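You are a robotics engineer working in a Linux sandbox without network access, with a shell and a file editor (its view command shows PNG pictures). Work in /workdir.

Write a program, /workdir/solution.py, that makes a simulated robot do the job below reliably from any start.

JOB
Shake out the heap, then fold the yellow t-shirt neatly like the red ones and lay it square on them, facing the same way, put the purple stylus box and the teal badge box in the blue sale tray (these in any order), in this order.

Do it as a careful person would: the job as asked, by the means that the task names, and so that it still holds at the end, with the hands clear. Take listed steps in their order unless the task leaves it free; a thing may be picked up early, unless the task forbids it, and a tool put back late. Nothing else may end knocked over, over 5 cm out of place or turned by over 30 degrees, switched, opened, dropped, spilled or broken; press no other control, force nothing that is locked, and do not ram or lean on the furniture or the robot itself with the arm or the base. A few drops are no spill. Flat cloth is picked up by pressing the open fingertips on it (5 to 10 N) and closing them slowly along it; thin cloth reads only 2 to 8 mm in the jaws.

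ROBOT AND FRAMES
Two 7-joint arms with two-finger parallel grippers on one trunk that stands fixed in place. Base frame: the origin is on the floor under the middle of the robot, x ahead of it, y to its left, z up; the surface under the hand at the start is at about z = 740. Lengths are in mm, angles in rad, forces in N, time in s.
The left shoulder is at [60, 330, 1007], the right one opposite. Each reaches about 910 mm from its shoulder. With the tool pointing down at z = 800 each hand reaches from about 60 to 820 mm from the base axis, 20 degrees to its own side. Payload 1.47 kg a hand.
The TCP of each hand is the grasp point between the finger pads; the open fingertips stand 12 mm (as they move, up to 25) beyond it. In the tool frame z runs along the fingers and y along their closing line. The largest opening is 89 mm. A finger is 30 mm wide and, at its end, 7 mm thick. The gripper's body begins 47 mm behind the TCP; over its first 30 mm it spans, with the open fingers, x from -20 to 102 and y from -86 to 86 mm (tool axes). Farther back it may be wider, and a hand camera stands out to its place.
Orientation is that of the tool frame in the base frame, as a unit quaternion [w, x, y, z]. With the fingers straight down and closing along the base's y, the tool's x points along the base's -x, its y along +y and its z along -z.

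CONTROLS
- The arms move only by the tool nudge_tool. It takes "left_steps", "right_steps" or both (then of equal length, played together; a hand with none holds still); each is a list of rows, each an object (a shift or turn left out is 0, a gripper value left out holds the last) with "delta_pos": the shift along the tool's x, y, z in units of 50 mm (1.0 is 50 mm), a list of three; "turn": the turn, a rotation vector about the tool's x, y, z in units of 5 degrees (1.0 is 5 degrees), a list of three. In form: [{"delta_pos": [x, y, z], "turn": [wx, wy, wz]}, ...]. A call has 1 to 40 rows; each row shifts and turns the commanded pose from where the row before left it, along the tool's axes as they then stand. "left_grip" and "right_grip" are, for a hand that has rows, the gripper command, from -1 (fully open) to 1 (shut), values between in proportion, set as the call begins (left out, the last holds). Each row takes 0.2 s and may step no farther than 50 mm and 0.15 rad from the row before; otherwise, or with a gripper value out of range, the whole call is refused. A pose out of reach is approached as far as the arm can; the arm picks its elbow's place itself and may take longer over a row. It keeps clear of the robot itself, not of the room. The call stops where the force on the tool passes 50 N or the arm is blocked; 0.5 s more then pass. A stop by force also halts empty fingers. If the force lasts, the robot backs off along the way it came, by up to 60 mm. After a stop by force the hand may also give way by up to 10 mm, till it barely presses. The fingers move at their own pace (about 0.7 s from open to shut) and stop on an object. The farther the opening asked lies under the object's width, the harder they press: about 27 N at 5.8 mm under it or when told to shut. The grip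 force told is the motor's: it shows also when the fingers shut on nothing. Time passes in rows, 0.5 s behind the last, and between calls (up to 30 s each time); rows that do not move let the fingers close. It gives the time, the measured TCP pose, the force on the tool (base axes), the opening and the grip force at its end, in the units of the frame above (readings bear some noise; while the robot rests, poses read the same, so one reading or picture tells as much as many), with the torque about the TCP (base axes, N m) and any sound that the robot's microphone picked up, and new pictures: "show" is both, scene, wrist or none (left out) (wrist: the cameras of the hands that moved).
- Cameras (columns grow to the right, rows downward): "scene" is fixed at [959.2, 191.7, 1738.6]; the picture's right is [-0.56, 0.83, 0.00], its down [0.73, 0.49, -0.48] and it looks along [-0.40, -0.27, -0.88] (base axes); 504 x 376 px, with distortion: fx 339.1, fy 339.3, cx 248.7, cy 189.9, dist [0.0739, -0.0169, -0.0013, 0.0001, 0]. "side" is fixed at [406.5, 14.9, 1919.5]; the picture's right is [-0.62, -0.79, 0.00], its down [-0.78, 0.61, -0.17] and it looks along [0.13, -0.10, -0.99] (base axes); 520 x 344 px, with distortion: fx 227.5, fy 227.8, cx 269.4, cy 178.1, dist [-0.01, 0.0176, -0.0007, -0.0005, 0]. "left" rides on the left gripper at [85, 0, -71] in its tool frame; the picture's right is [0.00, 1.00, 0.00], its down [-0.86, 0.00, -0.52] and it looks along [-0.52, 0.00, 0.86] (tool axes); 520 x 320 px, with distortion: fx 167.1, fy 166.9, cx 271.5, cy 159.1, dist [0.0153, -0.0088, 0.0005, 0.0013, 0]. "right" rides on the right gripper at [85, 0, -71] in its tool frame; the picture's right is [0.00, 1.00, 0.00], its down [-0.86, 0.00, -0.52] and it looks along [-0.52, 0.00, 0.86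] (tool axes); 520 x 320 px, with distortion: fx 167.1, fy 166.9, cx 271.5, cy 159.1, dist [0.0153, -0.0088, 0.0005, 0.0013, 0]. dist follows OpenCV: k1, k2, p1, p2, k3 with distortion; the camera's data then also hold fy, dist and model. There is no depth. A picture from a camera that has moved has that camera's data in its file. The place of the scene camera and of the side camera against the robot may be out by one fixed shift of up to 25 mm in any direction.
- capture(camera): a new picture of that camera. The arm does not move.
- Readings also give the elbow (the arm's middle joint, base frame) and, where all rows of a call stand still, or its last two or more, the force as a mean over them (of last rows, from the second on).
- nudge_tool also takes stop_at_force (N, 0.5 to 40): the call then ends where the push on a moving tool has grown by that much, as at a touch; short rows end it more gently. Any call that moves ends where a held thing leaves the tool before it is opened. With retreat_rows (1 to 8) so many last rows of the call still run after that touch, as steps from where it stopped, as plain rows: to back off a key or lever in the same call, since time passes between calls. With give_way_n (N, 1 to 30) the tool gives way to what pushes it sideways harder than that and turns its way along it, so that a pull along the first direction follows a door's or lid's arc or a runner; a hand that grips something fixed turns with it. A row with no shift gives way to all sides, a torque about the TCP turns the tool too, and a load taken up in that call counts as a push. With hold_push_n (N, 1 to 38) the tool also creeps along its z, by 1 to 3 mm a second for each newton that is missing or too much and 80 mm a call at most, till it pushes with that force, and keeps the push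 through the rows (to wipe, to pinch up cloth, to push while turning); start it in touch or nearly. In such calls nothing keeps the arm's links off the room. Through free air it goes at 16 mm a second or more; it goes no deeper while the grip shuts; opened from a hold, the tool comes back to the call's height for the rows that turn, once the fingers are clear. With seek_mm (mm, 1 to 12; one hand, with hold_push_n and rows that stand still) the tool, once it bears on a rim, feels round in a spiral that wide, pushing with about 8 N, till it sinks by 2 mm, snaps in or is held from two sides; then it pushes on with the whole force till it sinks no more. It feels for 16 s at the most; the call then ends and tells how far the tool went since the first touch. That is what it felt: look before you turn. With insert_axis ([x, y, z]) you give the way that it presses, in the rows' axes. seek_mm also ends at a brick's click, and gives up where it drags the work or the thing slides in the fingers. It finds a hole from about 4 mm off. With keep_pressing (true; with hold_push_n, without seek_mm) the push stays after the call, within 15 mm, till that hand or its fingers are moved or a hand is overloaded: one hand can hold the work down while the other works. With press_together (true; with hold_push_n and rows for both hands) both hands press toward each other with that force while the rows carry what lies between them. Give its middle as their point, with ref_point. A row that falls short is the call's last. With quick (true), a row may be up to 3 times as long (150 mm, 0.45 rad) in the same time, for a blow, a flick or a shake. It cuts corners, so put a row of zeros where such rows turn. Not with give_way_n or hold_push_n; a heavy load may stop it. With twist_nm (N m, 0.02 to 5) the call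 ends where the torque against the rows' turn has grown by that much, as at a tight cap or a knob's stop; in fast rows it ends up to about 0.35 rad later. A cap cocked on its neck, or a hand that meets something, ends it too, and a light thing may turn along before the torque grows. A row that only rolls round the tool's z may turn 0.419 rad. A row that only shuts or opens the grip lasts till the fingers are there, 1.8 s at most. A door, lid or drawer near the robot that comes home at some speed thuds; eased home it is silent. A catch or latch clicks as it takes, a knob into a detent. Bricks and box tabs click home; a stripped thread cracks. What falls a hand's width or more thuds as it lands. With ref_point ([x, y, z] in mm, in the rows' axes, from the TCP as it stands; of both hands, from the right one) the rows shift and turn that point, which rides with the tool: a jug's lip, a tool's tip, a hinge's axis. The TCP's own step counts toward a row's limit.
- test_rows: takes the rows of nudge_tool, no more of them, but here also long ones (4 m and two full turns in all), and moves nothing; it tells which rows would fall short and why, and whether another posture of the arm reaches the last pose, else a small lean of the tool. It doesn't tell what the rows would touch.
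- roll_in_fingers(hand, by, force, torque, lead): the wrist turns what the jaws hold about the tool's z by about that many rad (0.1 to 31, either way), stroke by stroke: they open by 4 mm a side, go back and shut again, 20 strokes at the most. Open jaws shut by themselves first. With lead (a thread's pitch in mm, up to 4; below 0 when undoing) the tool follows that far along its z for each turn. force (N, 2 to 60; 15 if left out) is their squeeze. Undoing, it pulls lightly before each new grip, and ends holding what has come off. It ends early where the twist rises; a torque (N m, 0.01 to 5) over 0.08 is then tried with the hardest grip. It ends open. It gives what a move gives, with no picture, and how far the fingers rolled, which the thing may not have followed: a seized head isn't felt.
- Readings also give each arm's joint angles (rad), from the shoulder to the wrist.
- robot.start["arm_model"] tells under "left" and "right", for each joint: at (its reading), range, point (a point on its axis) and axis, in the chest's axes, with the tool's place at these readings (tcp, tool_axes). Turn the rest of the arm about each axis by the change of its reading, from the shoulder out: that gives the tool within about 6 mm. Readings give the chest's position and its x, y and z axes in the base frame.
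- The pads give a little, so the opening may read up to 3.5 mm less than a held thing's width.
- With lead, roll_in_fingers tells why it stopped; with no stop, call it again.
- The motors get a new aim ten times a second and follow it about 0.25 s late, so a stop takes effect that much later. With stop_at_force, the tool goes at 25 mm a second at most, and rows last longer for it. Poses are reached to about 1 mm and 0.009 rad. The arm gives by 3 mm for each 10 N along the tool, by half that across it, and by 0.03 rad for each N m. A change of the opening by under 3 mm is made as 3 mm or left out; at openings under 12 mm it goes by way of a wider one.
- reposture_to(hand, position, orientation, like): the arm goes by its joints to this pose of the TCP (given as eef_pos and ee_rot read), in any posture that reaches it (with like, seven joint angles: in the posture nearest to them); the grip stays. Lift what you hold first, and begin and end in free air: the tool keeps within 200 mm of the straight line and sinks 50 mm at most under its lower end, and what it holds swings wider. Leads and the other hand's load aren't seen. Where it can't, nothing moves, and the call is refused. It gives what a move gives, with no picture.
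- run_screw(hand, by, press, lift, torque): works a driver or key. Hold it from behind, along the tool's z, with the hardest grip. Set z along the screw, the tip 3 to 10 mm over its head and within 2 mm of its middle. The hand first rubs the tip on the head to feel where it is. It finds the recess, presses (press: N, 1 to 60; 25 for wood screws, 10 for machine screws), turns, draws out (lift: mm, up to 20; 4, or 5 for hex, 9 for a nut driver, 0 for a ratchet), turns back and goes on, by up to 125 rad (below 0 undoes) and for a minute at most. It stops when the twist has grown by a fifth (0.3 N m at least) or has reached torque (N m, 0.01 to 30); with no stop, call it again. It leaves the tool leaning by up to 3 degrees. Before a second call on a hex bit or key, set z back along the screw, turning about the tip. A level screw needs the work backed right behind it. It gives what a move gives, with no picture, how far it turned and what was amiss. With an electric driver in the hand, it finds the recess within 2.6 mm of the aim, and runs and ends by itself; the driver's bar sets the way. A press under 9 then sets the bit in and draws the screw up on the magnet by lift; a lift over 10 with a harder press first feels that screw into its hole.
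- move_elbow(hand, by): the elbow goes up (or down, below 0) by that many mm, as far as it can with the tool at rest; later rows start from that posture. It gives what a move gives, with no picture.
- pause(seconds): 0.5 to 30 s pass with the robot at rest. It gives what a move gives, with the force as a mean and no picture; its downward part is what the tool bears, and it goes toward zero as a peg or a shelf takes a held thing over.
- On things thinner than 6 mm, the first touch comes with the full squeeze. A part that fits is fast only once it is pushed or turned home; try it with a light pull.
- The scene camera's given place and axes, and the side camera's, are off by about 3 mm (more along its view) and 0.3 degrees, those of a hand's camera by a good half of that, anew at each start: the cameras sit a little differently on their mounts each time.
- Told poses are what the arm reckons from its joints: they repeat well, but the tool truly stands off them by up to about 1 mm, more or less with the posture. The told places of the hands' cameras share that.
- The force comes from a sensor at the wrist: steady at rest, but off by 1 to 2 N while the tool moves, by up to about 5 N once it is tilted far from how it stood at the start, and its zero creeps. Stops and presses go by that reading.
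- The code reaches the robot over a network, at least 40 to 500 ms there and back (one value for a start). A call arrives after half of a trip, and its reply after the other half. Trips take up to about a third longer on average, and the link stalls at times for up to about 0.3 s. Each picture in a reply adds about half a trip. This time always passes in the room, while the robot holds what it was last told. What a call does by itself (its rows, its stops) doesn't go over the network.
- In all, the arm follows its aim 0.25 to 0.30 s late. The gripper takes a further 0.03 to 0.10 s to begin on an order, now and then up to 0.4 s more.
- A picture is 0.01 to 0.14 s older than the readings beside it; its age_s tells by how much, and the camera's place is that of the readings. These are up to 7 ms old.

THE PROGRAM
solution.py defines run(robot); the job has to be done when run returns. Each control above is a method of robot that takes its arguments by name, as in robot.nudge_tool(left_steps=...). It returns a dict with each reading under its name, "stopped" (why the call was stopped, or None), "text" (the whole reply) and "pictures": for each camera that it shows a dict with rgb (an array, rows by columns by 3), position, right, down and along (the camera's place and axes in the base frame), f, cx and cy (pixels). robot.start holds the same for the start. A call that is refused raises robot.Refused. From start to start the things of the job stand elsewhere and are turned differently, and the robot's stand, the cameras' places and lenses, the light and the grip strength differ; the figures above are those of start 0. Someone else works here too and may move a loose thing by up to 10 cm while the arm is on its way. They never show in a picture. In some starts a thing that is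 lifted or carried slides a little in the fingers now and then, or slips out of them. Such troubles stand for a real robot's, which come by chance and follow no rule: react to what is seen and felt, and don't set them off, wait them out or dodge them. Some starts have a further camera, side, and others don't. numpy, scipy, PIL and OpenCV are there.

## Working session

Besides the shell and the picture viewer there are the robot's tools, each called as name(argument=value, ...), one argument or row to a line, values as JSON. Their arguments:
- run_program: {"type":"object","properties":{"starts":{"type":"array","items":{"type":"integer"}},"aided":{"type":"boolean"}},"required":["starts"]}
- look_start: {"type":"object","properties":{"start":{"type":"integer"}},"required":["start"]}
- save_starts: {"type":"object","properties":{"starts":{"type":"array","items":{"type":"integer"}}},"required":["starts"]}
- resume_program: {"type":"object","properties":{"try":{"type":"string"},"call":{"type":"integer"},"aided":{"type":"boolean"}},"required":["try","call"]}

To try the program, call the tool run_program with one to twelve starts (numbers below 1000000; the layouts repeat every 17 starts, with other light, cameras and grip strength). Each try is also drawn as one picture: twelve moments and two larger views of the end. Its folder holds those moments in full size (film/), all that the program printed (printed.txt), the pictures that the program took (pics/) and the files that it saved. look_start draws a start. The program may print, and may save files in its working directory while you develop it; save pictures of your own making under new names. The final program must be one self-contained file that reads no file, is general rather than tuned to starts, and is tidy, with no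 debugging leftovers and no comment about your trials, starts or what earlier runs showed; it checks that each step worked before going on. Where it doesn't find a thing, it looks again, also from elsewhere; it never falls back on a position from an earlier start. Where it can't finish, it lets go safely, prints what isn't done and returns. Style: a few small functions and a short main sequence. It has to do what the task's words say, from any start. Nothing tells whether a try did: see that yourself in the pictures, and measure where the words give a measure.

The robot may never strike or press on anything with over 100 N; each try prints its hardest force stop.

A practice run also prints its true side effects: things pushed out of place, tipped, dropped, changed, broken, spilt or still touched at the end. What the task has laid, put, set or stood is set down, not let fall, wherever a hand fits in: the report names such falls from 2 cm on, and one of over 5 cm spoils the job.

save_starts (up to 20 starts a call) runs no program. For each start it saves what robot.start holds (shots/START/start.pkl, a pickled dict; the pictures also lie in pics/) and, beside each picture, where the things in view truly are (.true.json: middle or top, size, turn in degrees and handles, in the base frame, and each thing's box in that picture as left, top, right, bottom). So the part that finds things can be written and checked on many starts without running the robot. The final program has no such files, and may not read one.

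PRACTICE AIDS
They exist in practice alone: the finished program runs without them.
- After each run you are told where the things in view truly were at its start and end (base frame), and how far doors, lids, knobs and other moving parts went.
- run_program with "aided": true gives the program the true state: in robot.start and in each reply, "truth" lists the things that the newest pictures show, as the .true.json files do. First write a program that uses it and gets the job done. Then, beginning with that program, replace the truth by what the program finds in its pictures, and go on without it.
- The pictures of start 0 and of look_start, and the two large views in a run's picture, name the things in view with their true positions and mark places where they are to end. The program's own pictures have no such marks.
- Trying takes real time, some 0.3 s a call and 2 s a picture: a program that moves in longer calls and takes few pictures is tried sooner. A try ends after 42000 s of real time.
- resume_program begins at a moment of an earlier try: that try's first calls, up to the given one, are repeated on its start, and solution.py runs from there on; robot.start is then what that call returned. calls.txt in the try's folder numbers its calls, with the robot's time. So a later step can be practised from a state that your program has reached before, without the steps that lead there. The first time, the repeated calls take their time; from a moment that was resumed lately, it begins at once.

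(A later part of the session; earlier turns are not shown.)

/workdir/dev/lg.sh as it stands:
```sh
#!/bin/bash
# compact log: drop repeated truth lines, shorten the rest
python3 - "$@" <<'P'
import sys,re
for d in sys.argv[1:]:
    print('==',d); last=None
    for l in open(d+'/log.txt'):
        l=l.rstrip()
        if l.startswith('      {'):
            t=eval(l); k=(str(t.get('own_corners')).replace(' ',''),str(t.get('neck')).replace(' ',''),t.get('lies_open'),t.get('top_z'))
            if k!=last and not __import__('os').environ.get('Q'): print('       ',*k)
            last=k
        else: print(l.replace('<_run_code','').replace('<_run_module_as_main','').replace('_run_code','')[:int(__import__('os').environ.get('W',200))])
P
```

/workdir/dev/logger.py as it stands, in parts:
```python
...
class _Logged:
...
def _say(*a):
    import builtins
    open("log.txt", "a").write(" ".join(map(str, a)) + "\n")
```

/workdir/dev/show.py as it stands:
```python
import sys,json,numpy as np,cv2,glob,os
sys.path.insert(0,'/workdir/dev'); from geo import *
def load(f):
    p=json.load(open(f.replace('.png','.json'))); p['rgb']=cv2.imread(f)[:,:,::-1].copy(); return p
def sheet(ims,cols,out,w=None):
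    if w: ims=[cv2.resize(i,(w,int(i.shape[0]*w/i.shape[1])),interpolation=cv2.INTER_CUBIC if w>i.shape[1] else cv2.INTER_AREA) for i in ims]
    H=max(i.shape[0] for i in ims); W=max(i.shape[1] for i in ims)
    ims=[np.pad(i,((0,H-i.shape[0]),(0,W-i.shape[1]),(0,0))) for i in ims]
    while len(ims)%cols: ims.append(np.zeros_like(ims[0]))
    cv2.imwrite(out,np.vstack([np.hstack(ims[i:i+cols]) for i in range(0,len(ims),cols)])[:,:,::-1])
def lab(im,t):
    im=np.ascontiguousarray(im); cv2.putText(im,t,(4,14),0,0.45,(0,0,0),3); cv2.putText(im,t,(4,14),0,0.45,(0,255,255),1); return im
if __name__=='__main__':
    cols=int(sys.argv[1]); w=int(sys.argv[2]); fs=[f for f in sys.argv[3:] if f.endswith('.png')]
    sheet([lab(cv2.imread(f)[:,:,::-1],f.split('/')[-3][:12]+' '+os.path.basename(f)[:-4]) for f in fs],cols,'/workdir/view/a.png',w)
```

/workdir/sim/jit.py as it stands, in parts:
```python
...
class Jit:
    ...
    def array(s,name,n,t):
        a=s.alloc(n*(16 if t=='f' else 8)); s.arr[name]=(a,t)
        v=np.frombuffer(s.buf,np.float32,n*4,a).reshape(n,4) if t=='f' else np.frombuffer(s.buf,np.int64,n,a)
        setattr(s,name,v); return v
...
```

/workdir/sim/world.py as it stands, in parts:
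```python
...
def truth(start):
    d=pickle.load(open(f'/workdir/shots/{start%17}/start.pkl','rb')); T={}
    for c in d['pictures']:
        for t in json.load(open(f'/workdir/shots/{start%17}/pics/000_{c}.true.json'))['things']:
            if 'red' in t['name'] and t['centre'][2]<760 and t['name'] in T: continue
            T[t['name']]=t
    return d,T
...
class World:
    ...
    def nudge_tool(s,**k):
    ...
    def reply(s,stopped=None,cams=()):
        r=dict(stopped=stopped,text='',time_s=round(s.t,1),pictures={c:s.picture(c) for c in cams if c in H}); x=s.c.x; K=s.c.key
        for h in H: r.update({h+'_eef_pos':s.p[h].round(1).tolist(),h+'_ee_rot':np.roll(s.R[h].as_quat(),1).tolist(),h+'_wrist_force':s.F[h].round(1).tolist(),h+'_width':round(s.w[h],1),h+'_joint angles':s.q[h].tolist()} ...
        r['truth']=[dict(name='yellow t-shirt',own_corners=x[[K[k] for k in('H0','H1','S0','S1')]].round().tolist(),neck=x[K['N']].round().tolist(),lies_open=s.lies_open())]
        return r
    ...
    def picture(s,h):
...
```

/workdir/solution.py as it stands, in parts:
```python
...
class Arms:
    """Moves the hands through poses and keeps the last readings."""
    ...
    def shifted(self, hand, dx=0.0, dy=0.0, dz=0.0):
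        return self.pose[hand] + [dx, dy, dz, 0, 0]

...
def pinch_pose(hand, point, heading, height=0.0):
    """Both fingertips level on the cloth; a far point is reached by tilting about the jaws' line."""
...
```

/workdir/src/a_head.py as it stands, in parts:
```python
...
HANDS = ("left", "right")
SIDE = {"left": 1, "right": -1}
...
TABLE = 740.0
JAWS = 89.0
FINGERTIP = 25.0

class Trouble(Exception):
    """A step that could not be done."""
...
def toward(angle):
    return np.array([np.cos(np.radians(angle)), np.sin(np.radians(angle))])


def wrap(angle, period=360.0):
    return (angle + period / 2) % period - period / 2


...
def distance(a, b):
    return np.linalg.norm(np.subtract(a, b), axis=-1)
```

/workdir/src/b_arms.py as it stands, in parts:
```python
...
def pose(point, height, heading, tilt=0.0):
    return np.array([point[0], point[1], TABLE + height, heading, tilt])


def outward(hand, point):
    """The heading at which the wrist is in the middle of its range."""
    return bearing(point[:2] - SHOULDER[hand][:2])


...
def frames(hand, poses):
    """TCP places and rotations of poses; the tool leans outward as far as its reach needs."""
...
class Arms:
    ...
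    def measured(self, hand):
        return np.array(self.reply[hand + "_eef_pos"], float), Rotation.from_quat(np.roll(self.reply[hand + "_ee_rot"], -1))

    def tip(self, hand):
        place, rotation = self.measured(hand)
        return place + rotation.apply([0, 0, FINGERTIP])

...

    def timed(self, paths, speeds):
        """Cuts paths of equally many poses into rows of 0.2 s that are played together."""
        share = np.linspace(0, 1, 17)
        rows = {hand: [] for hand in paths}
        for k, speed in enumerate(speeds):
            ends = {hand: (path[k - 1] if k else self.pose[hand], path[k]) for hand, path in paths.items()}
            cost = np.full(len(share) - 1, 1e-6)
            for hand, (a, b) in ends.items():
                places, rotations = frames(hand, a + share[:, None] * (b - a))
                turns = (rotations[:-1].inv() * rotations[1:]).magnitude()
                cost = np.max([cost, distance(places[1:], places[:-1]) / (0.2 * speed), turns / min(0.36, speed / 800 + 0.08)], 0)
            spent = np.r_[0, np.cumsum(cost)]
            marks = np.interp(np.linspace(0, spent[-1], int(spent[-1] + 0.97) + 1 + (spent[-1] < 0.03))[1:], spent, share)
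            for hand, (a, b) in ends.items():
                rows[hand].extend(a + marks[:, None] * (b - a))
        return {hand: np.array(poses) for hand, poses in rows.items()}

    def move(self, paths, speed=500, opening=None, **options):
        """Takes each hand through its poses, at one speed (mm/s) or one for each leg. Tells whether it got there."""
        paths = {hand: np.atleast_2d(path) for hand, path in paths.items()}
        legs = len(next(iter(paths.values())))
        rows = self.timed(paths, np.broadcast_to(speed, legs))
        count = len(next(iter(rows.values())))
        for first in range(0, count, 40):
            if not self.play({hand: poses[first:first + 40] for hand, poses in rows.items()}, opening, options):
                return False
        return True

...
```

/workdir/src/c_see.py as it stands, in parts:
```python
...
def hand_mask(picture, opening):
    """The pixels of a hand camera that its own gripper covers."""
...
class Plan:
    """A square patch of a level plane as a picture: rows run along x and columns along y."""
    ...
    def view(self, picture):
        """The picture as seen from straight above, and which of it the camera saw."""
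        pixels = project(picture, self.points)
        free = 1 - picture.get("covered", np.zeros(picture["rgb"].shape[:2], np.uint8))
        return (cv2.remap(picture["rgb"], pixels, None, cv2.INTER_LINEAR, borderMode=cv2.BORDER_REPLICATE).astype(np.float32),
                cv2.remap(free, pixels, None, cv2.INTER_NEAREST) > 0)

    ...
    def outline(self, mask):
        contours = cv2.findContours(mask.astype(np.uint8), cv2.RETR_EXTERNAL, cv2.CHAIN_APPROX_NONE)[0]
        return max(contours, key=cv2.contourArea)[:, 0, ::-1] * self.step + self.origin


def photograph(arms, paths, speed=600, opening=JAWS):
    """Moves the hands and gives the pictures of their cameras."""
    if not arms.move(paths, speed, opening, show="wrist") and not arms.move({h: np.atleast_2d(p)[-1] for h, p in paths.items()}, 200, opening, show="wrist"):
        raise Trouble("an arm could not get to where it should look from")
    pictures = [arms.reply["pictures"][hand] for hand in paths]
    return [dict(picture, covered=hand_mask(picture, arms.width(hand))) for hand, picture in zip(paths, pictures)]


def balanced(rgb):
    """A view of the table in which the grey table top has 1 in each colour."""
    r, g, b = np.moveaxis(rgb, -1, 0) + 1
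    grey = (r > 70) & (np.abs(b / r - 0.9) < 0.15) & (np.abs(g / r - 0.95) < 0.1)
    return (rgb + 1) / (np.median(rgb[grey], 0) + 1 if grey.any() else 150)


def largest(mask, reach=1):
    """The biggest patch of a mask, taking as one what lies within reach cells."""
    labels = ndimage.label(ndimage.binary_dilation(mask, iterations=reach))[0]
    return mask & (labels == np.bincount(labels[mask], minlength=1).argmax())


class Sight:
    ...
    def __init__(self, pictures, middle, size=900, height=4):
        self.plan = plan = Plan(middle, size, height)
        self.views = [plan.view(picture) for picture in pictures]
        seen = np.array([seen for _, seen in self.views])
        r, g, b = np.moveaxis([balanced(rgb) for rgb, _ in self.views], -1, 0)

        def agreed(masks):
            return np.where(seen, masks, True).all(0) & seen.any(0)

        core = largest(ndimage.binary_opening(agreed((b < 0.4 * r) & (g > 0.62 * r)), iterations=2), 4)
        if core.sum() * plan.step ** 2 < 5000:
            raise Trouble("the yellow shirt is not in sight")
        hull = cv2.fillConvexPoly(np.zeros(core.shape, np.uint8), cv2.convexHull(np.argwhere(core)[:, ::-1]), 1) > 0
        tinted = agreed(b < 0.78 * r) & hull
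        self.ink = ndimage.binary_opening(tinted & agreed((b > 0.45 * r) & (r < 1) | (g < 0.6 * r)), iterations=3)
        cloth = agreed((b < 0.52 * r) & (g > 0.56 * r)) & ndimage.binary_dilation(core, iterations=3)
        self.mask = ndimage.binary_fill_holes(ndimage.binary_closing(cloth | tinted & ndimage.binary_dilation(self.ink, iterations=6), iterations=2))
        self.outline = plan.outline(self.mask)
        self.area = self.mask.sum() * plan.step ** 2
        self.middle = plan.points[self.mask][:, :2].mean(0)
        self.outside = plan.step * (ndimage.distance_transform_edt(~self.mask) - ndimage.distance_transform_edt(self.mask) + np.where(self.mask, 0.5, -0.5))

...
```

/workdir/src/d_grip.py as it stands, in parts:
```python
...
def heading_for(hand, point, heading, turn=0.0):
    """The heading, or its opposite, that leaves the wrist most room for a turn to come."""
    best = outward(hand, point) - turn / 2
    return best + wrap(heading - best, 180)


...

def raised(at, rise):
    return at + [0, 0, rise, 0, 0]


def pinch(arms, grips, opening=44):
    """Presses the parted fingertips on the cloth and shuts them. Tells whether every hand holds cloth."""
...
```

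```bash
cd /workdir; cp -r src src_v1; python3 - <<'E'
import re
s=open('src/b_arms.py').read()
a=s.index('    def move(self'); 
s=s[:a]+'''    def steps(self, rows):
        """Poses as the robot's rows: shifts and turns in the tool's own axes."""
        call = {}
        for hand, poses in rows.items():
            places, rotations = frames(hand, poses)
            before = Rotation.concatenate([self.aim[hand][1], rotations])[:-1].inv()
            shifts = before.apply(np.diff(np.vstack([self.aim[hand][0], places]), axis=0)) / 50
            turns = (before * rotations).as_rotvec(degrees=True) / 5
            call[hand + "_steps"] = [{"delta_pos": s.round(6).tolist(), "turn": t.round(6).tolist()} for s, t in zip(shifts, turns)]
        return call

    def play(self, rows, opening, options):
        """One call of the robot. Tells whether the hands got to their last poses."""
        call = self.steps(rows)
        quick = any(np.linalg.norm(row["delta_pos"]) > 0.998 or np.linalg.norm(row["turn"]) > 1.71 for steps in call.values() for row in steps)
        if opening is not None:
            call.update({hand + "_grip": 1 - 2 * opening / JAWS for hand in rows})
        self.reply = self.robot.nudge_tool(quick=quick, **call, **options)
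        arrived = True
        for hand, poses in rows.items():
            places, rotations = frames(hand, poses[-1:])
            if not self.reply["stopped"] and distance(places[0], self.measured(hand)[0]) < 15:
                self.pose[hand], self.aim[hand] = poses[-1], (places[0], rotations[0])
            else:
                passed = np.vstack([self.pose[hand], poses])
                nearest = passed[distance(passed[:, :3], self.tip(hand)).argmin()]
                self.pose[hand], self.aim[hand] = np.r_[self.tip(hand), nearest[3:]], self.measured(hand)
                arrived = False
        return arrived

    def attempt(self, paths, speed=500, opening=None, **options):
        """Takes each hand through its poses, at one speed (mm/s) or one for each leg. Tells whether it got there."""
        rows = self.timed(paths, speed)
        return all(self.play({hand: poses[first:first + 40] for hand, poses in rows.items()}, opening, options)
                   for first in range(0, max(map(len, rows.values())), 40))

    def move(self, paths, speed=500, opening=None, **options):
        if not self.attempt(paths, speed, opening, **options):
            raise Trouble("an arm was held up: " + (self.reply["stopped"] or "it fell short"))

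'''
s=s.replace('''    def timed(self, paths, speeds):
        """Cuts paths of equally many poses into rows of 0.2 s that are played together."""
''','''    def timed(self, paths, speeds):
        """Cuts paths of equally many poses into rows of 0.2 s that are played together."""
        paths = {hand: np.atleast_2d(path) for hand, path in paths.items()}
''').replace('for k, speed in enumerate(speeds):','for k, speed in enumerate(np.broadcast_to(speeds, max(map(len, paths.values())))):')
s=s.replace('''def outward(hand''','''def raised(at, rise):
    return at + [0, 0, rise, 0, 0]


def outward(hand''')
open('src/b_arms.py','w').write(s)

s=open('src/c_see.py').read()
a=s.index('def photograph'); b=s.index('def largest')
s=s[:a]+'''def developed(picture, opening):
    """A hand camera's picture in which the grey table top has 1 in each colour, with the pixels that the gripper covers."""
    rgb, covered = picture["rgb"].astype(np.float32) + 1, hand_mask(picture, opening)
    r, g, b = np.moveaxis(rgb, -1, 0)
    grey = (r > 70) & (np.abs(b / r - 0.9) < 0.15) & (np.abs(g / r - 0.95) < 0.1) & (covered == 0)
    return dict(picture, rgb=rgb / (np.median(rgb[grey], 0) if grey.any() else 150), covered=covered)


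def photograph(arms, poses):
    """Lifts the hands, takes them to poses, open, and gives the pictures of their cameras."""
    lifted = {hand: raised(arms.pose[hand], max(0, min(at[2], TABLE + 200) - arms.pose[hand][2])) for hand, at in poses.items()}
    arms.move({hand: [lifted[hand], at, at] for hand, at in poses.items()}, 600, JAWS, show="wrist")
    return [developed(arms.reply["pictures"][hand], arms.width(hand)) for hand in poses]


def overhead(point, distance_up):
    """The pose from which a hand's camera looks straight down on a point."""
    return pose(np.subtract(point, [23, 0]), distance_up - 126, 0, 31)


'''+s[b:]
s=s.replace('''        free = 1 - picture.get("covered", np.zeros(picture["rgb"].shape[:2], np.uint8))
        return (cv2.remap(picture["rgb"], pixels, None, cv2.INTER_LINEAR, borderMode=cv2.BORDER_REPLICATE).astype(np.float32),
                cv2.remap(free, pixels, None, cv2.INTER_NEAREST) > 0)''','''        return (cv2.remap(picture["rgb"], pixels, None, cv2.INTER_LINEAR, borderMode=cv2.BORDER_REPLICATE),
                cv2.remap(1 - picture["covered"], pixels, None, cv2.INTER_NEAREST) > 0)''')
s=s.replace("[balanced(rgb) for rgb, _ in self.views]","[rgb for rgb, _ in self.views]")
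open('src/c_see.py','w').write(s)
E
cat > src/c_things.py <<'E'

# ---------------------------------------------------------------- pile, tray and boxes

def red(r, g, b):
    return (g < 0.52 * r) & (b < 0.5 * r) & (b > 0.62 * g)


def blue(r, g, b):
    return (r < 0.55 * b) & (g < 0.72 * b) & (r < g)


def purple(r, g, b):
    return (g < 0.8 * b) & (g < 0.9 * r) & (r < 1.08 * b) & (b > 0.45)


def teal(r, g, b):
    return (r < 0.8 * g) & (np.abs(b - g) < 0.13 * g) & (g > 0.7)


BOXES = {"purple stylus box": (purple, 60, 40, 24), "teal badge box": (teal, 70, 40, 28)}


class Block:
    """The rectangle along which most of an outline runs; its axis is the side that points most nearly ahead."""

    def __init__(self, outline):
        self.middle, _, angle = cv2.minAreaRect(outline.astype(np.float32))
        self.angle = wrap(angle, 90)
        for _ in range(3):
            points = self.local(outline)
            reach = np.abs(points).max(0)
            edges, slopes = [], []
            for k, sign in ((0, -1), (0, 1), (1, -1), (1, 1)):
                side = points[(sign * points[:, k] > 0) & (np.abs(points[:, 1 - k]) < 0.7 * reach[1 - k])]
                halves = [np.median(half, 0) for half in np.array_split(side[side[:, 1 - k].argsort()], 2)]
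                edges.append(np.median(side[:, k]))
                slopes.append((2 * k - 1) * (halves[1] - halves[0])[k] / (halves[1] - halves[0])[1 - k])
            self.middle = self.at(np.mean(edges[:2]), np.mean(edges[2:]))
            self.angle += np.degrees(np.median(slopes))
        self.length, self.width = edges[1] - edges[0], edges[3] - edges[2]

    def at(self, ahead, left):
        return self.middle + ahead * toward(self.angle) + left * toward(self.angle + 90)

    def local(self, points):
        return (np.asarray(points) - self.middle) @ np.array([toward(self.angle), toward(self.angle + 90)]).T

    def beyond(self, points):
        """How far points lie outside it."""
        return (np.abs(self.local(points)) - [self.length / 2, self.width / 2]).max(-1)


def find_block(picture, colour, height, sizes):
    """The biggest patch of a colour, if it is seen whole and its sides lie within sizes."""
    plan = Plan(picture["position"], 1000, height)
    rgb, seen = plan.view(picture)
    mask = largest(ndimage.binary_opening(colour(*np.moveaxis(rgb, -1, 0)) & seen, iterations=2))
    if mask.sum() * plan.step ** 2 < sizes[0] ** 2 / 2 or (ndimage.binary_dilation(mask, iterations=2) & ~seen).any():
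        return None
    block = Block(plan.outline(mask))
    return block if all(sizes[0] < side < sizes[1] for side in (block.length, block.width)) else None


def find_box(picture, name):
    """The middle of a box's lid and the bearing of its long side. The lid has a band of colour beside a white label."""
    colour, length, width, height = BOXES[name]
    plan = Plan(picture["position"], 1000, height + 7)
    rgb, seen = plan.view(picture)
    patch = largest(ndimage.binary_opening(colour(*np.moveaxis(rgb, -1, 0)) & seen), 4)
    if patch.sum() * plan.step ** 2 < 120:
        return None
    plan = Plan(plan.points[patch].mean(0), 170, height + 7, 1.0)
    rgb, seen = plan.view(picture)
    tinted = colour(*np.moveaxis(rgb, -1, 0)).astype(np.float32)
    bright = np.clip(rgb[..., 2], 0.5, 1.5)
    stencil = Plan([0, 0], 101, 0, 1.0)
    best = (0.0,)
    for angle in range(0, 360, 3):
        along, aside = (stencil.points[..., :2] @ toward(angle + turn) for turn in (0, 90))
        out = np.maximum(np.abs(along) - length / 2, np.abs(aside) - width / 2)
        band, label, rim, ring = (np.float32(part / part.sum()) for part in (
            (out < 0) & (aside > 0.08 * width), (out < 0) & (aside < 0.08 * width), (out < 0) & (out > -5), (out > 0) & (out < 6)))
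        scores = cv2.matchTemplate(tinted, band - label, cv2.TM_CCORR) + cv2.matchTemplate(bright, (rim + label) / 2 - ring, cv2.TM_CCORR)
        best = max(best, (scores.max(), *np.unravel_index(scores.argmax(), scores.shape), angle))
    if best[0] < 0.4:
        return None
    middle = plan.origin + np.array(best[1:3]) + 50.5
    return (middle, best[3]) if seen[distance(plan.points[..., :2], middle) < length / 2].all() else None


def search(arms, hand, points, distance_up, finder, name):
    """Looks down on one point after another till the finder sees what it seeks."""
    for point in points:
        found = finder(photograph(arms, {hand: overhead(point, distance_up)})[0])
        if found is not None:
            return found
    raise Trouble(f"the {name} is not in sight")


def half_of_table(hand):
    return [(x, y * SIDE[hand]) for x, y in ((520, 380), (400, 380), (650, 380), (450, 550), (450, 200), (500, 0))]


def find_pile(arms, guesses=()):
    return search(arms, "right", [*guesses, *half_of_table("right")], 440, lambda picture: find_block(picture, red, PILE_HEIGHT, (170, 290)), "pile of red shirts")


def find_tray(arms, guesses=()):
    return search(arms, "left", [*guesses, *half_of_table("left")], 440, lambda picture: find_block(picture, blue, TRAY_RIM, (120, 200)), "blue tray")

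E
cat > src/f_boxes.py <<'E'

# ---------------------------------------------------------------- boxes

def locate_box(arms, name, guesses=()):
    return search(arms, "left", [*guesses, *half_of_table("left")], 400, lambda picture: find_box(picture, name), name)


def box_grip(name, middle, angle, tray):
    """The heading and span of a grip across the box, or along it where a finger would come too near the tray."""
    _, length, width, _ = BOXES[name]
    fingers = [middle + side * (width / 2 + 25) * toward(angle + 90) + end * 15 * toward(angle) for side in (-1, 1) for end in (-1, 1)]
    heading, span = (angle, width) if tray.beyond(fingers).min() > 8 else (angle + 90, length)
    return heading_for("left", middle, heading), span


def touch_down(arms, hand, at, force=4):
    """Lowers a hand from above a pose till it meets something. Gives the fingertips' height there."""
    arms.attempt({hand: at}, 25, stop_at_force=force)
    return arms.tip(hand)[2] - TABLE


def pick_box(arms, name, middle, angle, tray):
    """Takes a box from above. Gives the jaws' span on it."""
    heading, span = box_grip(name, middle, angle, tray)
    found = find_box(photograph(arms, {"left": pose(middle, 110, heading)})[0], name)
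    if found is None or distance(found[0], middle) > 40:
        raise Trouble(f"the {name} is no longer where it was")
    middle, angle = found
    heading, span = box_grip(name, middle, angle, tray)
    arms.move({"left": [pose(middle, 70, heading), pose(middle, 48, heading)]}, [400, 150], min(span + 28, JAWS))
    if touch_down(arms, "left", pose(middle, 13, heading)) > 17:
        raise Trouble(f"a finger met something beside the {name}")
    arms.move({"left": [arms.pose["left"]] * 3 + [pose(middle, 50, heading), pose(middle, 110, heading)]}, [100, 100, 100, 120, 250], span - 5)
    check_box(arms, name, span)
    return span


def check_box(arms, name, span):
    if abs(arms.width("left") - span) > 4.4 or arms.reply["left_grasp_force"] < 5:
        raise Trouble(f"the {name} is not in the hand")


def place_box(arms, name, span, tray, side):
    """Sets the box down in one half of the tray, with its long side along the tray's axis."""
    slot = tray.at(0, 33 * side)
    heading = heading_for("left", slot, tray.angle + (90 if span == BOXES[name][1] else 0))
    arms.move({"left": [pose(slot, 110, heading), pose(slot, 60, heading)]}, [300, 150])
    check_box(arms, name, span)
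    if touch_down(arms, "left", pose(slot, 12, heading), 3) > 36:
        raise Trouble(f"the {name} met something above the tray's floor")
    arms.move({"left": [arms.pose["left"]] * 2 + [pose(slot, 60, heading), pose(slot, 120, heading)]}, [100, 100, 120, 400], span + 10)


def sell_box(arms, name, side):
    tray = find_tray(arms)
    middle, angle = locate_box(arms, name)
    if tray.beyond(middle) > -25:
        span = pick_box(arms, name, middle, angle, tray)
        place_box(arms, name, span, tray, side)
        tray = find_tray(arms, [tray.middle - [60, 0]])
        if tray.beyond(locate_box(arms, name, [tray.middle - [60, 0]])[0]) > -25:
            raise Trouble(f"the {name} is not in the tray")

E
sed -i 's/^FINGERTIP = 25.0/FINGERTIP = 25.0\nPILE_HEIGHT = 41.0\nTRAY_RIM = 37.0/' src/a_head.py
python3 - <<'E'
s=open('/workdir/src/d_grip.py').read()
s=s.replace('''def raised(at, rise):
    return at + [0, 0, rise, 0, 0]


''','')
open('/workdir/src/d_grip.py','w').write(s)
E
cat > dev/v3.py <<'E'
import sys; sys.path[:0]=['/workdir/dev','/workdir/sim']; from rec import *
for i in range(17):
    d,T=truth(i); out=[]
    for c in HANDS:
        p=developed(d['pictures'][c],89)
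        for n in BOXES:
            t=time.time(); f=find_box(p,n)
            if f: out.append(f"{c[0]} {n[:4]} {np.round(f[0]-T[n]['centre'][:2])} {wrap(f[1]-T[n]['yaw'],180)}")
        for n,col,h,sz in (('folded red t-shirt',red,41,(170,290)),('sale tray',blue,37,(120,200))):
            b=find_block(p,col,h,sz)
            if b: out.append(f"{c[0]} {n[:4]} {np.round(b.middle-(T[n].get('centre') or T[n]['top'])[:2])} {wrap(b.angle-T[n]['yaw'],90):.1f} {b.length:.0f}x{b.width:.0f}")
    print(i,' | '.join(out))
E
python3 dev/v3.py
```

```text
0 l purp [ 0. -3.] -2.0 | l teal [-4. -4.] 5.0 | r purp [-3. -0.] -2.0 | r fold [-9.  9.] -2.8 210x191
1 l purp [-3. -2.] 0.0 | l teal [-4. -4.] 1.0
2 l teal [2. 3.] -2.0 | r fold [-9.  3.] -2.1 210x193
3 l purp [ 0. -1.] 0.0 | l teal [ 0. -1.] 1.0 | r purp [6. 3.] -3.0
4 l purp [-1. -2.] 1.0 | l teal [-4. -3.] 2.0 | r purp [-1. -2.] -2.0 | r sale [-11. -37.] -0.5 149x128
5 l teal [-7. -1.] 6.0 | r fold [-2.  5.] -1.6 213x195
6 l teal [-6. -2.] -6.0 | r purp [1. 2.] 0.0 | r fold [-9.  5.] -2.0 213x196
7 l teal [-1. -3.] 1.0 | r purp [7. 1.] -1.0
8 l teal [-1. -0.] 6.0 | r fold [-6.  8.] -2.0 210x194
9 l purp [-1. -3.] 0.0 | r fold [-4.  6.] -2.3 211x194
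10 l teal [ 1. -4.] -1.0 | r fold [-2.  1.] -2.4 215x194
11 l purp [ 0. -1.] 0.0 | l teal [-0. -1.] 0.0
12 l purp [-3. -5.] -1.0 | l teal [-2. -4.] -1.0 | r purp [-1. -2.] -1.0 | r fold [5. 4.] -0.5 190x196 | r sale [-11. -38.] 0.8 152x128
13 r purp [-1. -7.] 1.0 | r fold [-7. -1.] -1.9 211x197
14 l teal [-2. -1.] 9.0 | r purp [-3. -2.] 0.0 | r fold [-9.  2.] -2.2 213x197
15 l purp [-1. -2.] 0.0 | l teal [-2. -1.] 1.0 | r purp [ 4. -0.] -3.0 | r fold [-9.  3.] -2.4 211x197
16 l purp [0. 1.] -3.0 | l teal [-0.  7.] -3.0 | r fold [-5.  5.] -2.6 210x191
```

```bash
cd /workdir; python3 - <<'E'
s=open('src/c_see.py').read()
s=s.replace('''        return (cv2.remap(picture["rgb"], pixels, None, cv2.INTER_LINEAR, borderMode=cv2.BORDER_REPLICATE),
                cv2.remap(1 - picture["covered"], pixels, None, cv2.INTER_NEAREST) > 0)''','''        return (cv2.remap(picture["rgb"], pixels, None, cv2.INTER_LINEAR, borderMode=cv2.BORDER_REPLICATE),
                ndimage.binary_erosion(cv2.remap(1 - picture["covered"], pixels, None, cv2.INTER_NEAREST)))''')
open('src/c_see.py','w').write(s)
E
cat > dev/x3.py <<'E'

def probe(robot, arms, paths):
    try: r = robot.test_rows(**arms.steps(arms.timed(paths, 700)))
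    except robot.Refused as e: return "refused " + str(e)
    import re
    return "ok" if "every row" in r["text"] else " ".join(f"{a[0]}:{'meet' if 'meet' in b else b[:60]} {c}" for a, b, c in re.findall(r"(\w+) hand would fall short: [^(]*\(([^;]*); short by ([\d.]+)", r["text"])) or r["text"][:200]

def probes(robot, arms):
    for xe, yc in ((195, -35), (240, -45), (245, 25), (295, 60)):
      for k in (-1, 1):
        far, near = ("left", "right") if k > 0 else ("right", "left"); X = lambda v: xe + 10 + 467 - v
        for u, hd, tl in ((240, 0, 0), (215, 0, 0), (215, 0, 25), (240, 90 * k, 25), (215, 45 * k, 20)):
            path = lambda x, u, hd, tl: [pose([x, yc + k * u], 120, hd, tl), pose([x, yc + k * u], 0, hd, tl), pose([x, yc + k * 104], 0.72 * (u - 104), hd, tl), pose([x, yc + k * (220 - u - 40)], 10, hd, tl)]
            g = pinch_pose(far, np.array([X(22), yc + k * 168]), 0)
            _say("probe", xe, yc, k, u, hd, tl, "far", g[3:], probe(robot, arms, {near: path(X(360), u, hd, tl), far: path(X(22), 168, g[3], g[4])}))
    for px, py in ((406, -524), (357, -535), (344, -543), (449, -447), (455, -318)):
        for tl in (15, 25, 35):
            st = lambda x, y, z: {h: pose([x, y + 78 * SIDE[h]], z, -90, tl * (h == "left")) for h in HANDS}
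            S = [st(px + 80, -30, 120), st(px + 80, -30, 0), st(px, -30, 300), st(px + 120, py, 305), st(px + 20, py, 205), st(px - 105, py, 56)]
            _say("carry", px, py, tl, probe(robot, arms, {h: [s[h] for s in S] for h in HANDS}))

def run(robot):
    robot = _Logged(robot); arms = Arms(robot); T = dict(robot.truth)
    if abs(T["sale tray"]["top"][0] - 676) < 2: probes(robot, arms)
    pile = find_pile(arms); pile = find_pile(arms, [pile.middle]); t = T["folded red t-shirt"]
    _say("pile", np.round(pile.middle - t["centre"][:2]), round(wrap(pile.angle - t["yaw"], 90), 1), round(pile.length), round(pile.width))
    for name, side in zip(BOXES, (-1, 1)):
        try: sell_box(arms, name, side)
        except Trouble as e: _say("TROUBLE", e); arms.attempt({"left": arms.shifted("left", dz=100)}, 200, 89)
        _say(robot.truth[name], robot.truth["sale tray"])
E
cat src/?_*.py dev/logger.py dev/x3.py > solution.py; python3 -c "import ast;ast.parse(open('solution.py').read())"
```

```text
(no output)
```

run_program(
  starts=[0,5,11,16],
  aided=true,
)

```text
start 0: the program ran to its end; ended at 89 s after 88 calls; force stops 0; side effects: none; picture: runs/008_start0/film.png
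truly, at the start (base frame, mm): yellow t-shirt middle [711.0, -528.0, 775.0], its own corners (two of the hem, then the upper outer ends) [[631.0, -521.0, 742.0], [707.0, -505.0, 741.0], [724.0, -627.0, 741.0], [653.0, -453.0, 743.0]], the middle of its top edge [802.0, -584.0, 742.0], 17% lying open; purple stylus box middle [556.0, 262.0, 761.0], turned -91.0 degrees; sale tray top [676.0, 254.0, 753.0], turned -94.0 degrees; teal badge box middle [413.0, 279.0, 760.0], turned -23.0 degrees; sale board middle [596.0, 259.0, 744.0], turned -94.0 degrees; folded red t-shirt middle [406.0, -524.0, 771.0], turned -91.0 degrees
truly, at the end (base frame, mm): yellow t-shirt middle [711.0, -528.0, 775.0], its own corners (two of the hem, then the upper outer ends) [[631.0, -521.0, 742.0], [707.0, -505.0, 741.0], [724.0, -627.0, 741.0], [653.0, -453.0, 743.0]], the middle of its top edge [802.0, -584.0, 742.0], 17% lying open; purple stylus box middle [675.0, 224.0, 765.0], turned 176.0 degrees; sale tray top [676.0, 254.0, 753.0], turned -94.0 degrees; teal badge box middle [683.0, 290.0, 767.0], turned -4.0 degrees; folded red t-shirt middle [406.0, -524.0, 771.0], turned -91.0 degrees; folded red t-shirt middle [415.0, -533.0, 750.0], turned -94.0 degrees; sale board middle [596.0, 259.0, 744.0], turned -94.0 degrees; green shorts middle [664.0, 514.0, 773.0], its own corners (two of the hem, then the upper outer ends) [[654.0, 468.0, 741.0], [784.0, 477.0, 741.0], [783.0, 582.0, 746.0], [634.0, 607.0, 742.0]], the middle of its top edge [740.0, 534.0, 741.0], 18% lying open; blue sale tray middle [676.0, 254.0, 763.0], turned -94.0 degrees

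start 5: the program ran to its end; ended at 39 s after 20 calls; force stops 0; side effects: none; picture: runs/008_start5/film.png
truly, at the start (base frame, mm): yellow t-shirt middle [710.0, -351.0, 775.0], its own corners (two of the hem, then the upper outer ends) [[632.0, -331.0, 742.0], [710.0, -328.0, 741.0], [708.0, -451.0, 741.0], [665.0, -268.0, 743.0]], the middle of its top edge [792.0, -419.0, 742.0], 18% lying open; purple stylus box middle [551.0, 422.0, 761.0], turned -81.0 degrees; sale tray top [670.0, 434.0, 753.0], turned -84.0 degrees; teal badge box middle [410.0, 482.0, 761.0], turned -168.0 degrees; sale board middle [591.0, 426.0, 744.0], turned -84.0 degrees; folded red t-shirt middle [393.0, -370.0, 771.0], turned -91.0 degrees; folded red t-shirt middle [402.0, -379.0, 750.0], turned -94.0 degrees
truly, at the end (base frame, mm): yellow t-shirt middle [710.0, -351.0, 775.0], its own corners (two of the hem, then the upper outer ends) [[632.0, -331.0, 742.0], [710.0, -328.0, 741.0], [708.0, -451.0, 741.0], [665.0, -268.0, 743.0]], the middle of its top edge [792.0, -419.0, 742.0], 18% lying open; purple stylus box middle [678.0, 402.0, 765.0], turned 6.0 degrees; sale tray top [670.0, 434.0, 753.0], turned -84.0 degrees; teal badge box middle [410.0, 482.0, 761.0], turned -168.0 degrees; sale board middle [591.0, 426.0, 744.0], turned -84.0 degrees; folded red t-shirt middle [393.0, -370.0, 771.0], turned -91.0 degrees; folded red t-shirt middle [402.0, -379.0, 750.0], turned -94.0 degrees; blue sale tray middle [670.0, 434.0, 763.0], turned -84.0 degrees; green shorts middle [664.0, 664.0, 773.0], its own corners (two of the hem, then the upper outer ends) [[654.0, 618.0, 741.0], [784.0, 627.0, 741.0], [783.0, 732.0, 746.0], [634.0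, 757.0, 742.0]], the middle of its top edge [740.0, 684.0, 741.0], 18% lying open

start 11: the program ran to its end; ended at 49 s after 25 calls; force stops 0; side effects: none; picture: runs/008_start11/film.png
truly, at the start (base frame, mm): yellow t-shirt middle [695.0, -541.0, 775.0], its own corners (two of the hem, then the upper outer ends) [[617.0, -564.0, 742.0], [683.0, -521.0, 741.0], [744.0, -627.0, 741.0], [613.0, -493.0, 743.0]], the middle of its top edge [800.0, -558.0, 742.0], 18% lying open; purple stylus box middle [513.0, 270.0, 761.0], turned -90.0 degrees; sale tray top [633.0, 264.0, 753.0], turned -93.0 degrees; teal badge box middle [443.0, 274.0, 763.0], turned -90.0 degrees; folded red t-shirt middle [344.0, -543.0, 771.0], turned -90.0 degrees; folded red t-shirt middle [353.0, -552.0, 750.0], turned -93.0 degrees; sale board middle [553.0, 268.0, 744.0], turned -93.0 degrees
truly, at the end (base frame, mm): yellow t-shirt middle [695.0, -541.0, 775.0], its own corners (two of the hem, then the upper outer ends) [[617.0, -564.0, 742.0], [683.0, -521.0, 741.0], [744.0, -627.0, 741.0], [613.0, -493.0, 743.0]], the middle of its top edge [800.0, -558.0, 742.0], 18% lying open; purple stylus box middle [516.0, 300.0, 761.0], turned -90.0 degrees; sale tray top [634.0, 264.0, 753.0], turned -93.0 degrees; teal badge box middle [638.0, 302.0, 767.0], turned -3.0 degrees; sale board middle [553.0, 268.0, 744.0], turned -93.0 degrees; blue sale tray middle [634.0, 264.0, 763.0], turned -93.0 degrees; folded red t-shirt middle [344.0, -543.0, 771.0], turned -90.0 degrees; folded red t-shirt middle [353.0, -552.0, 750.0], turned -93.0 degrees; green shorts middle [614.0, 514.0, 773.0], its own corners (two of the hem, then the upper outer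 ends) [[604.0, 468.0, 741.0], [734.0, 477.0, 741.0], [733.0, 582.0, 746.0], [584.0, 607.0, 742.0]], the middle of its top edge [690.0, 534.0, 741.0], 18% lying open

start 16: the program ran to its end; ended at 58 s after 30 calls; force stops 0; side effects: none; picture: runs/008_start16/film.png
truly, at the start (base frame, mm): yellow t-shirt middle [750.0, -332.0, 775.0], its own corners (two of the hem, then the upper outer ends) [[672.0, -350.0, 742.0], [740.0, -311.0, 741.0], [794.0, -422.0, 741.0], [672.0, -278.0, 743.0]], the middle of its top edge [854.0, -356.0, 742.0], 18% lying open; purple stylus box middle [552.0, 472.0, 761.0], turned -99.0 degrees; sale tray top [669.0, 448.0, 753.0], turned -102.0 degrees; teal badge box middle [475.0, 581.0, 762.0], turned 6.0 degrees; folded red t-shirt middle [402.0, -331.0, 771.0], turned -81.0 degrees; folded red t-shirt middle [416.0, -331.0, 750.0], turned -84.0 degrees
truly, at the end (base frame, mm): yellow t-shirt middle [750.0, -332.0, 775.0], its own corners (two of the hem, then the upper outer ends) [[672.0, -350.0, 742.0], [740.0, -311.0, 741.0], [794.0, -422.0, 741.0], [672.0, -278.0, 743.0]], the middle of its top edge [854.0, -356.0, 742.0], 18% lying open; purple stylus box middle [663.0, 418.0, 765.0], turned -12.0 degrees; sale tray top [669.0, 448.0, 753.0], turned -102.0 degrees; teal badge box middle [676.0, 483.0, 767.0], turned -12.0 degrees; folded red t-shirt middle [402.0, -331.0, 771.0], turned -81.0 degrees; sale board middle [591.0, 464.0, 744.0], turned -102.0 degrees; folded red t-shirt middle [416.0, -331.0, 750.0], turned -84.0 degrees; blue sale tray middle [669.0, 448.0, 763.0], turned -102.0 degrees
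```

```bash
cd /workdir; W=190 Q=1 dev/lg.sh runs/008_start0 | grep -v "^[0-9]* .* rows" ; W=230 Q=1 dev/lg.sh runs/008_start5 runs/008_start11 | cut -c1-200
```

```text
== runs/008_start0
probe 195 -35 -1 240 0 0 far [0. 0.] ok
probe 195 -35 -1 215 0 0 far [0. 0.] ok
probe 195 -35 -1 215 0 25 far [0. 0.] l:meet 23.0
probe 195 -35 -1 240 -90 25 far [0. 0.] ok
probe 195 -35 -1 215 -45 20 far [0. 0.] ok
probe 195 -35 1 240 0 0 far [0. 0.] ok
probe 195 -35 1 215 0 0 far [0. 0.] ok
probe 195 -35 1 215 0 25 far [0. 0.] ok
probe 195 -35 1 240 90 25 far [0. 0.] ok
probe 195 -35 1 215 45 20 far [0. 0.] ok
probe 240 -45 -1 240 0 0 far [0. 0.] ok
probe 240 -45 -1 215 0 0 far [0. 0.] ok
probe 240 -45 -1 215 0 25 far [0. 0.] l:meet 17.0
probe 240 -45 -1 240 -90 25 far [0. 0.] ok
probe 240 -45 -1 215 -45 20 far [0. 0.] ok
probe 240 -45 1 240 0 0 far [0. 0.] ok
probe 240 -45 1 215 0 0 far [0. 0.] ok
probe 240 -45 1 215 0 25 far [0. 0.] ok
probe 240 -45 1 240 90 25 far [0. 0.] ok
probe 240 -45 1 215 45 20 far [0. 0.] ok
probe 245 25 -1 240 0 0 far [0. 0.] l:meet 11.0
probe 245 25 -1 215 0 0 far [0. 0.] ok
probe 245 25 -1 215 0 25 far [0. 0.] ok
probe 245 25 -1 240 -90 25 far [0. 0.] ok
probe 245 25 -1 215 -45 20 far [0. 0.] ok
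probe 245 25 1 240 0 0 far [0. 0.] ok
probe 245 25 1 215 0 0 far [0. 0.] ok
probe 245 25 1 215 0 25 far [0. 0.] ok
probe 245 25 1 240 90 25 far [0. 0.] ok
probe 245 25 1 215 45 20 far [0. 0.] ok
probe 295 60 -1 240 0 0 far [0. 8.] l:meet 35.0
probe 295 60 -1 215 0 0 far [0. 8.] l:meet 28.0
probe 295 60 -1 215 0 25 far [0. 8.] l:meet 4.0
probe 295 60 -1 240 -90 25 far [0. 8.] ok
probe 295 60 -1 215 -45 20 far [0. 8.] ok
probe 295 60 1 240 0 0 far [0. 2.] ok
probe 295 60 1 215 0 0 far [0. 2.] ok
probe 295 60 1 215 0 25 far [0. 2.] ok
probe 295 60 1 240 90 25 far [0. 2.] ok
probe 295 60 1 215 45 20 far [0. 2.] ok
carry 406 -524 15 ok
carry 406 -524 25 ok
carry 406 -524 35 ok
carry 357 -535 15 ok
carry 357 -535 25 ok
carry 357 -535 35 ok
carry 344 -543 15 ok
carry 344 -543 25 ok
carry 344 -543 35 ok
carry 449 -447 15 ok
carry 449 -447 25 ok
carry 449 -447 35 ok
carry 455 -318 15 ok
carry 455 -318 25 ok
carry 455 -318 35 ok
pile [ 4. -5.] -4.5 214 194
{'name': 'purple stylus box', 'centre': [675.0, 224.0, 765.0], 'size': [60.0, 40.0, 24.0], 'yaw': 176.0, 'tilt': 0, 'foot_top_z': [753.0, 777.0]} {'name': 'sale tray', 'top': [676.0, 254.0, 
{'name': 'teal badge box', 'centre': [683.0, 290.0, 767.0], 'size': [70.0, 40.0, 28.0], 'yaw': -4.0, 'tilt': 0, 'foot_top_z': [753.0, 781.0]} {'name': 'sale tray', 'top': [676.0, 254.0, 753.
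== runs/008_start5
1 13:51 unwind<__init__ rows=0 t=3.5 real=9 L[450,330,1050] F[0,0,0] w88.8 R[378,-103,1082] F[0,0,0] w88.8
2 13:51 unwind<__init__ rows=0 t=7.1 real=10 L[450,330,1050] F[0,0,0] w88.8 R[450,-330,1050] F[0,0,0] w88.8
3 13:52 <genexpr><attempt<photograph rows=4 t=8.5 real=6 R[484,-380,1076] F[0,0,0] w88.8
4 13:52 <genexpr><attempt<photograph rows=3 t=9.9 real=7 R[360,-373,1075] F[0,0,0] w88.8
pile [-3. -3.] -3.4 216 195
5 13:52 <genexpr><attempt<photograph rows=4 t=11.4 real=6 L[484,380,1075] F[-1,1,1] w88.8
6 13:52 <genexpr><attempt<photograph rows=3 t=12.7 real=5 L[484,380,1035] F[-1,1,1] w88.8
7 13:52 <genexpr><attempt<photograph rows=4 t=14.5 real=7 L[555,423,875] F[0,0,0] w88.8
8 13:52 <genexpr><attempt<pick_box rows=2 t=15.8 real=6 L[553,421,814] F[0,0,0] w88.8
9 13:52 <genexpr><attempt<touch_down rows=7 t=17.8 real=10 L[552,421,778] F[0,0,0] w88.8
10 13:53 <genexpr><attempt<pick_box rows=7 t=20.2 real=18 L[552,421,875] F[0,0,0] w58.8
11 13:53 <genexpr><attempt<place_box rows=7 t=22.3 real=15 L[678,403,825] F[0,0,0] w58.8
12 13:53 <genexpr><attempt<touch_down rows=10 t=25.1 real=17 L[678,403,782] F[0,0,1] w58.8 STOP stopped in row 10 (left hand): the force on the tool changed by as much as was asked; the commanded pose
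13 13:53 <genexpr><attempt<place_box rows=5 t=27.4 real=15 L[676,405,883] F[0,0,0] w70.3
14 13:54 <genexpr><attempt<photograph rows=7 t=29.5 real=12 L[576,439,1073] F[0,1,0] w88.8
15 13:54 <genexpr><attempt<photograph rows=3 t=31.5 real=11 L[577,437,1036] F[-1,1,0] w88.8
{'name': 'purple stylus box', 'centre': [678.0, 402.0, 765.0], 'size': [60.0, 40.0, 24.0], 'yaw': 6.0, 'tilt': 0, 'foot_top_z': [753.0, 777.0]} {'name': 'sale tray', 'top': [670.0, 434.0, 753.0], 'siz
16 13:54 <genexpr><attempt<photograph rows=3 t=33.0 real=9 L[483,381,1075] F[-1,1,0] w88.8
17 13:54 <genexpr><attempt<photograph rows=3 t=34.4 real=8 L[484,380,1035] F[-1,1,1] w88.8
18 13:54 <genexpr><attempt<photograph rows=3 t=36.0 real=10 L[364,380,1035] F[-1,1,1] w88.8
19 13:54 <genexpr><attempt<photograph rows=4 t=37.9 real=11 L[408,486,874] F[0,0,0] w88.8
TROUBLE the teal badge box is no longer where it was
20 13:54 <genexpr><attempt rows=3 t=39.2 real=7 L[408,486,974] F[0,0,0] w88.8
{'name': 'teal badge box', 'centre': [410.0, 482.0, 761.0], 'size': [70.0, 40.0, 28.0], 'yaw': -168.0, 'tilt': 11, 'foot_top_z': [740.0, 781.0]} {'name': 'sale tray', 'top': [670.0, 434.0, 753.0], 'si
== runs/008_start11
1 13:51 unwind<__init__ rows=0 t=3.5 real=9 L[450,330,1050] F[0,0,0] w88.9 R[477,-314,1008] F[0,0,0] w88.9
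2 13:51 unwind<__init__ rows=0 t=7.4 real=11 L[450,330,1050] F[0,0,0] w88.9 R[450,-330,1050] F[0,0,0] w88.9
3 13:52 <genexpr><attempt<photograph rows=4 t=8.8 real=7 R[484,-380,1076] F[0,0,0] w88.9
4 13:52 <genexpr><attempt<photograph rows=3 t=10.2 real=6 R[364,-380,1075] F[-1,0,0] w88.9
5 13:52 <genexpr><attempt<photograph rows=5 t=12.7 real=10 R[614,-380,1075] F[-1,0,0] w88.9
6 13:52 <genexpr><attempt<photograph rows=5 t=14.4 real=8 R[413,-550,1075] F[-1,0,0] w88.9
7 13:52 <genexpr><attempt<photograph rows=3 t=16.4 real=8 R[318,-546,1075] F[0,0,0] w88.9
pile [ 5. -3.] -3.5 215 192
8 13:52 <genexpr><attempt<photograph rows=4 t=17.9 real=7 L[484,379,1075] F[-2,-1,1] w88.9
9 13:52 <genexpr><attempt<photograph rows=3 t=19.1 real=8 L[483,379,1035] F[-2,-1,1] w88.9
10 13:52 <genexpr><attempt<photograph rows=4 t=21.0 real=11 L[517,273,874] F[0,0,0] w88.9
11 13:53 <genexpr><attempt<pick_box rows=2 t=22.2 real=8 L[516,273,813] F[0,0,0] w88.9
12 13:53 <genexpr><attempt<touch_down rows=7 t=24.3 real=11 L[515,273,785] F[0,0,1] w88.9 STOP stopped in row 7 (left hand): the force on the tool changed by as much as was asked; the commanded pose n
TROUBLE a finger met something beside the purple stylus box
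13 13:53 <genexpr><attempt rows=3 t=25.7 real=7 L[515,273,886] F[0,0,0] w88.9
{'name': 'purple stylus box', 'centre': [516.0, 300.0, 761.0], 'size': [60.0, 40.0, 24.0], 'yaw': -90.0, 'tilt': 0, 'foot_top_z': [749.0, 773.0]} {'name': 'sale tray', 'top': [633.0, 264.0, 753.0], 's
14 13:53 <genexpr><attempt<photograph rows=4 t=27.2 real=9 L[484,381,1076] F[-2,-1,1] w88.9
15 13:53 <genexpr><attempt<photograph rows=3 t=28.5 real=7 L[484,380,1035] F[-2,-1,1] w88.9
16 13:53 <genexpr><attempt<photograph rows=3 t=30.2 real=10 L[364,380,1035] F[-2,-1,1] w88.9
17 13:54 <genexpr><attempt<photograph rows=7 t=32.5 real=13 L[448,275,875] F[0,0,0] w88.9
18 13:54 <genexpr><attempt<pick_box rows=2 t=33.8 real=7 L[445,275,813] F[0,0,0] w68.1
19 13:54 <genexpr><attempt<touch_down rows=7 t=35.8 real=10 L[444,274,777] F[0,0,0] w68.1
20 13:54 <genexpr><attempt<pick_box rows=7 t=38.2 real=17 L[444,274,875] F[0,0,0] w39.5
21 13:54 <genexpr><attempt<place_box rows=7 t=40.2 real=16 L[640,302,824] F[0,0,-1] w39.3
22 13:55 <genexpr><attempt<touch_down rows=10 t=43.0 real=22 L[638,302,782] F[0,0,0] w39.5 STOP stopped in row 10 (left hand): the force on the tool changed by as much as was asked; the commanded pose
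23 13:55 <genexpr><attempt<place_box rows=5 t=45.4 real=15 L[639,301,884] F[0,0,0] w49.9
24 13:55 <genexpr><attempt<photograph rows=4 t=46.8 real=8 L[541,267,1074] F[-2,-1,1] w88.9
25 13:55 <genexpr><attempt<photograph rows=3 t=48.8 real=11 L[543,265,1035] F[-2,-1,1] w88.9
{'name': 'teal badge box', 'centre': [638.0, 302.0, 767.0], 'size': [70.0, 40.0, 28.0], 'yaw': -3.0, 'tilt': 0, 'foot_top_z': [753.0, 781.0]} {'name': 'sale tray', 'top': [634.0, 264.0, 753.0], 'size'
```

```bash
cd /workdir; grep -n "purple" runs/008_start11/log.txt | head -3 | cut -c1-200; cat runs/008_start11/calls.txt | head -16 | cut -c1-160; python3 dev/show.py 3 560 runs/008_start11/pics/009_left.png runs/008_start11/pics/010_left.png runs/008_start11/pics/014_left.png runs/008_start5/pics/017_left.png runs/008_start5/pics/019_left.png runs/008_start5/pics/004_right.png
```

```text
26:TROUBLE a finger met something beside the purple stylus box
29:{'name': 'purple stylus box', 'centre': [516.0, 300.0, 761.0], 'size': [60.0, 40.0, 24.0], 'yaw': -90.0, 'tilt': 0, 'foot_top_z': [749.0, 773.0]} {'name': 'sale tray', 'top': [633.0, 264.0, 753.0],
1 3.5 s reposture_to
2 7.4 s reposture_to
3 8.8 s nudge_tool
4 10.2 s nudge_tool
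5 12.7 s nudge_tool
6 14.4 s nudge_tool
7 16.4 s nudge_tool
8 17.9 s nudge_tool
9 19.1 s nudge_tool
10 21.0 s nudge_tool
11 22.2 s nudge_tool
12 24.3 s nudge_tool
13 25.7 s nudge_tool
14 27.2 s nudge_tool
15 28.5 s nudge_tool
16 30.2 s nudge_tool[ WARN:0@0.008] global loadsave.cpp:275 findDecoder imread_('runs/008_start11/pics/009_left.png'): can't open/read file: check file path/integrity
Traceback (most recent call last):
  File "/workdir/dev/show.py", line 15, in <module>
    sheet([lab(cv2.imread(f)[:,:,::-1],f.split('/')[-3][:12]+' '+os.path.basename(f)[:-4]) for f in fs],cols,'/workdir/view/a.png',w)
               ~~~~~~~~~~~~~^^^^^^^^^^
TypeError: 'NoneType' object is not subscriptable
```

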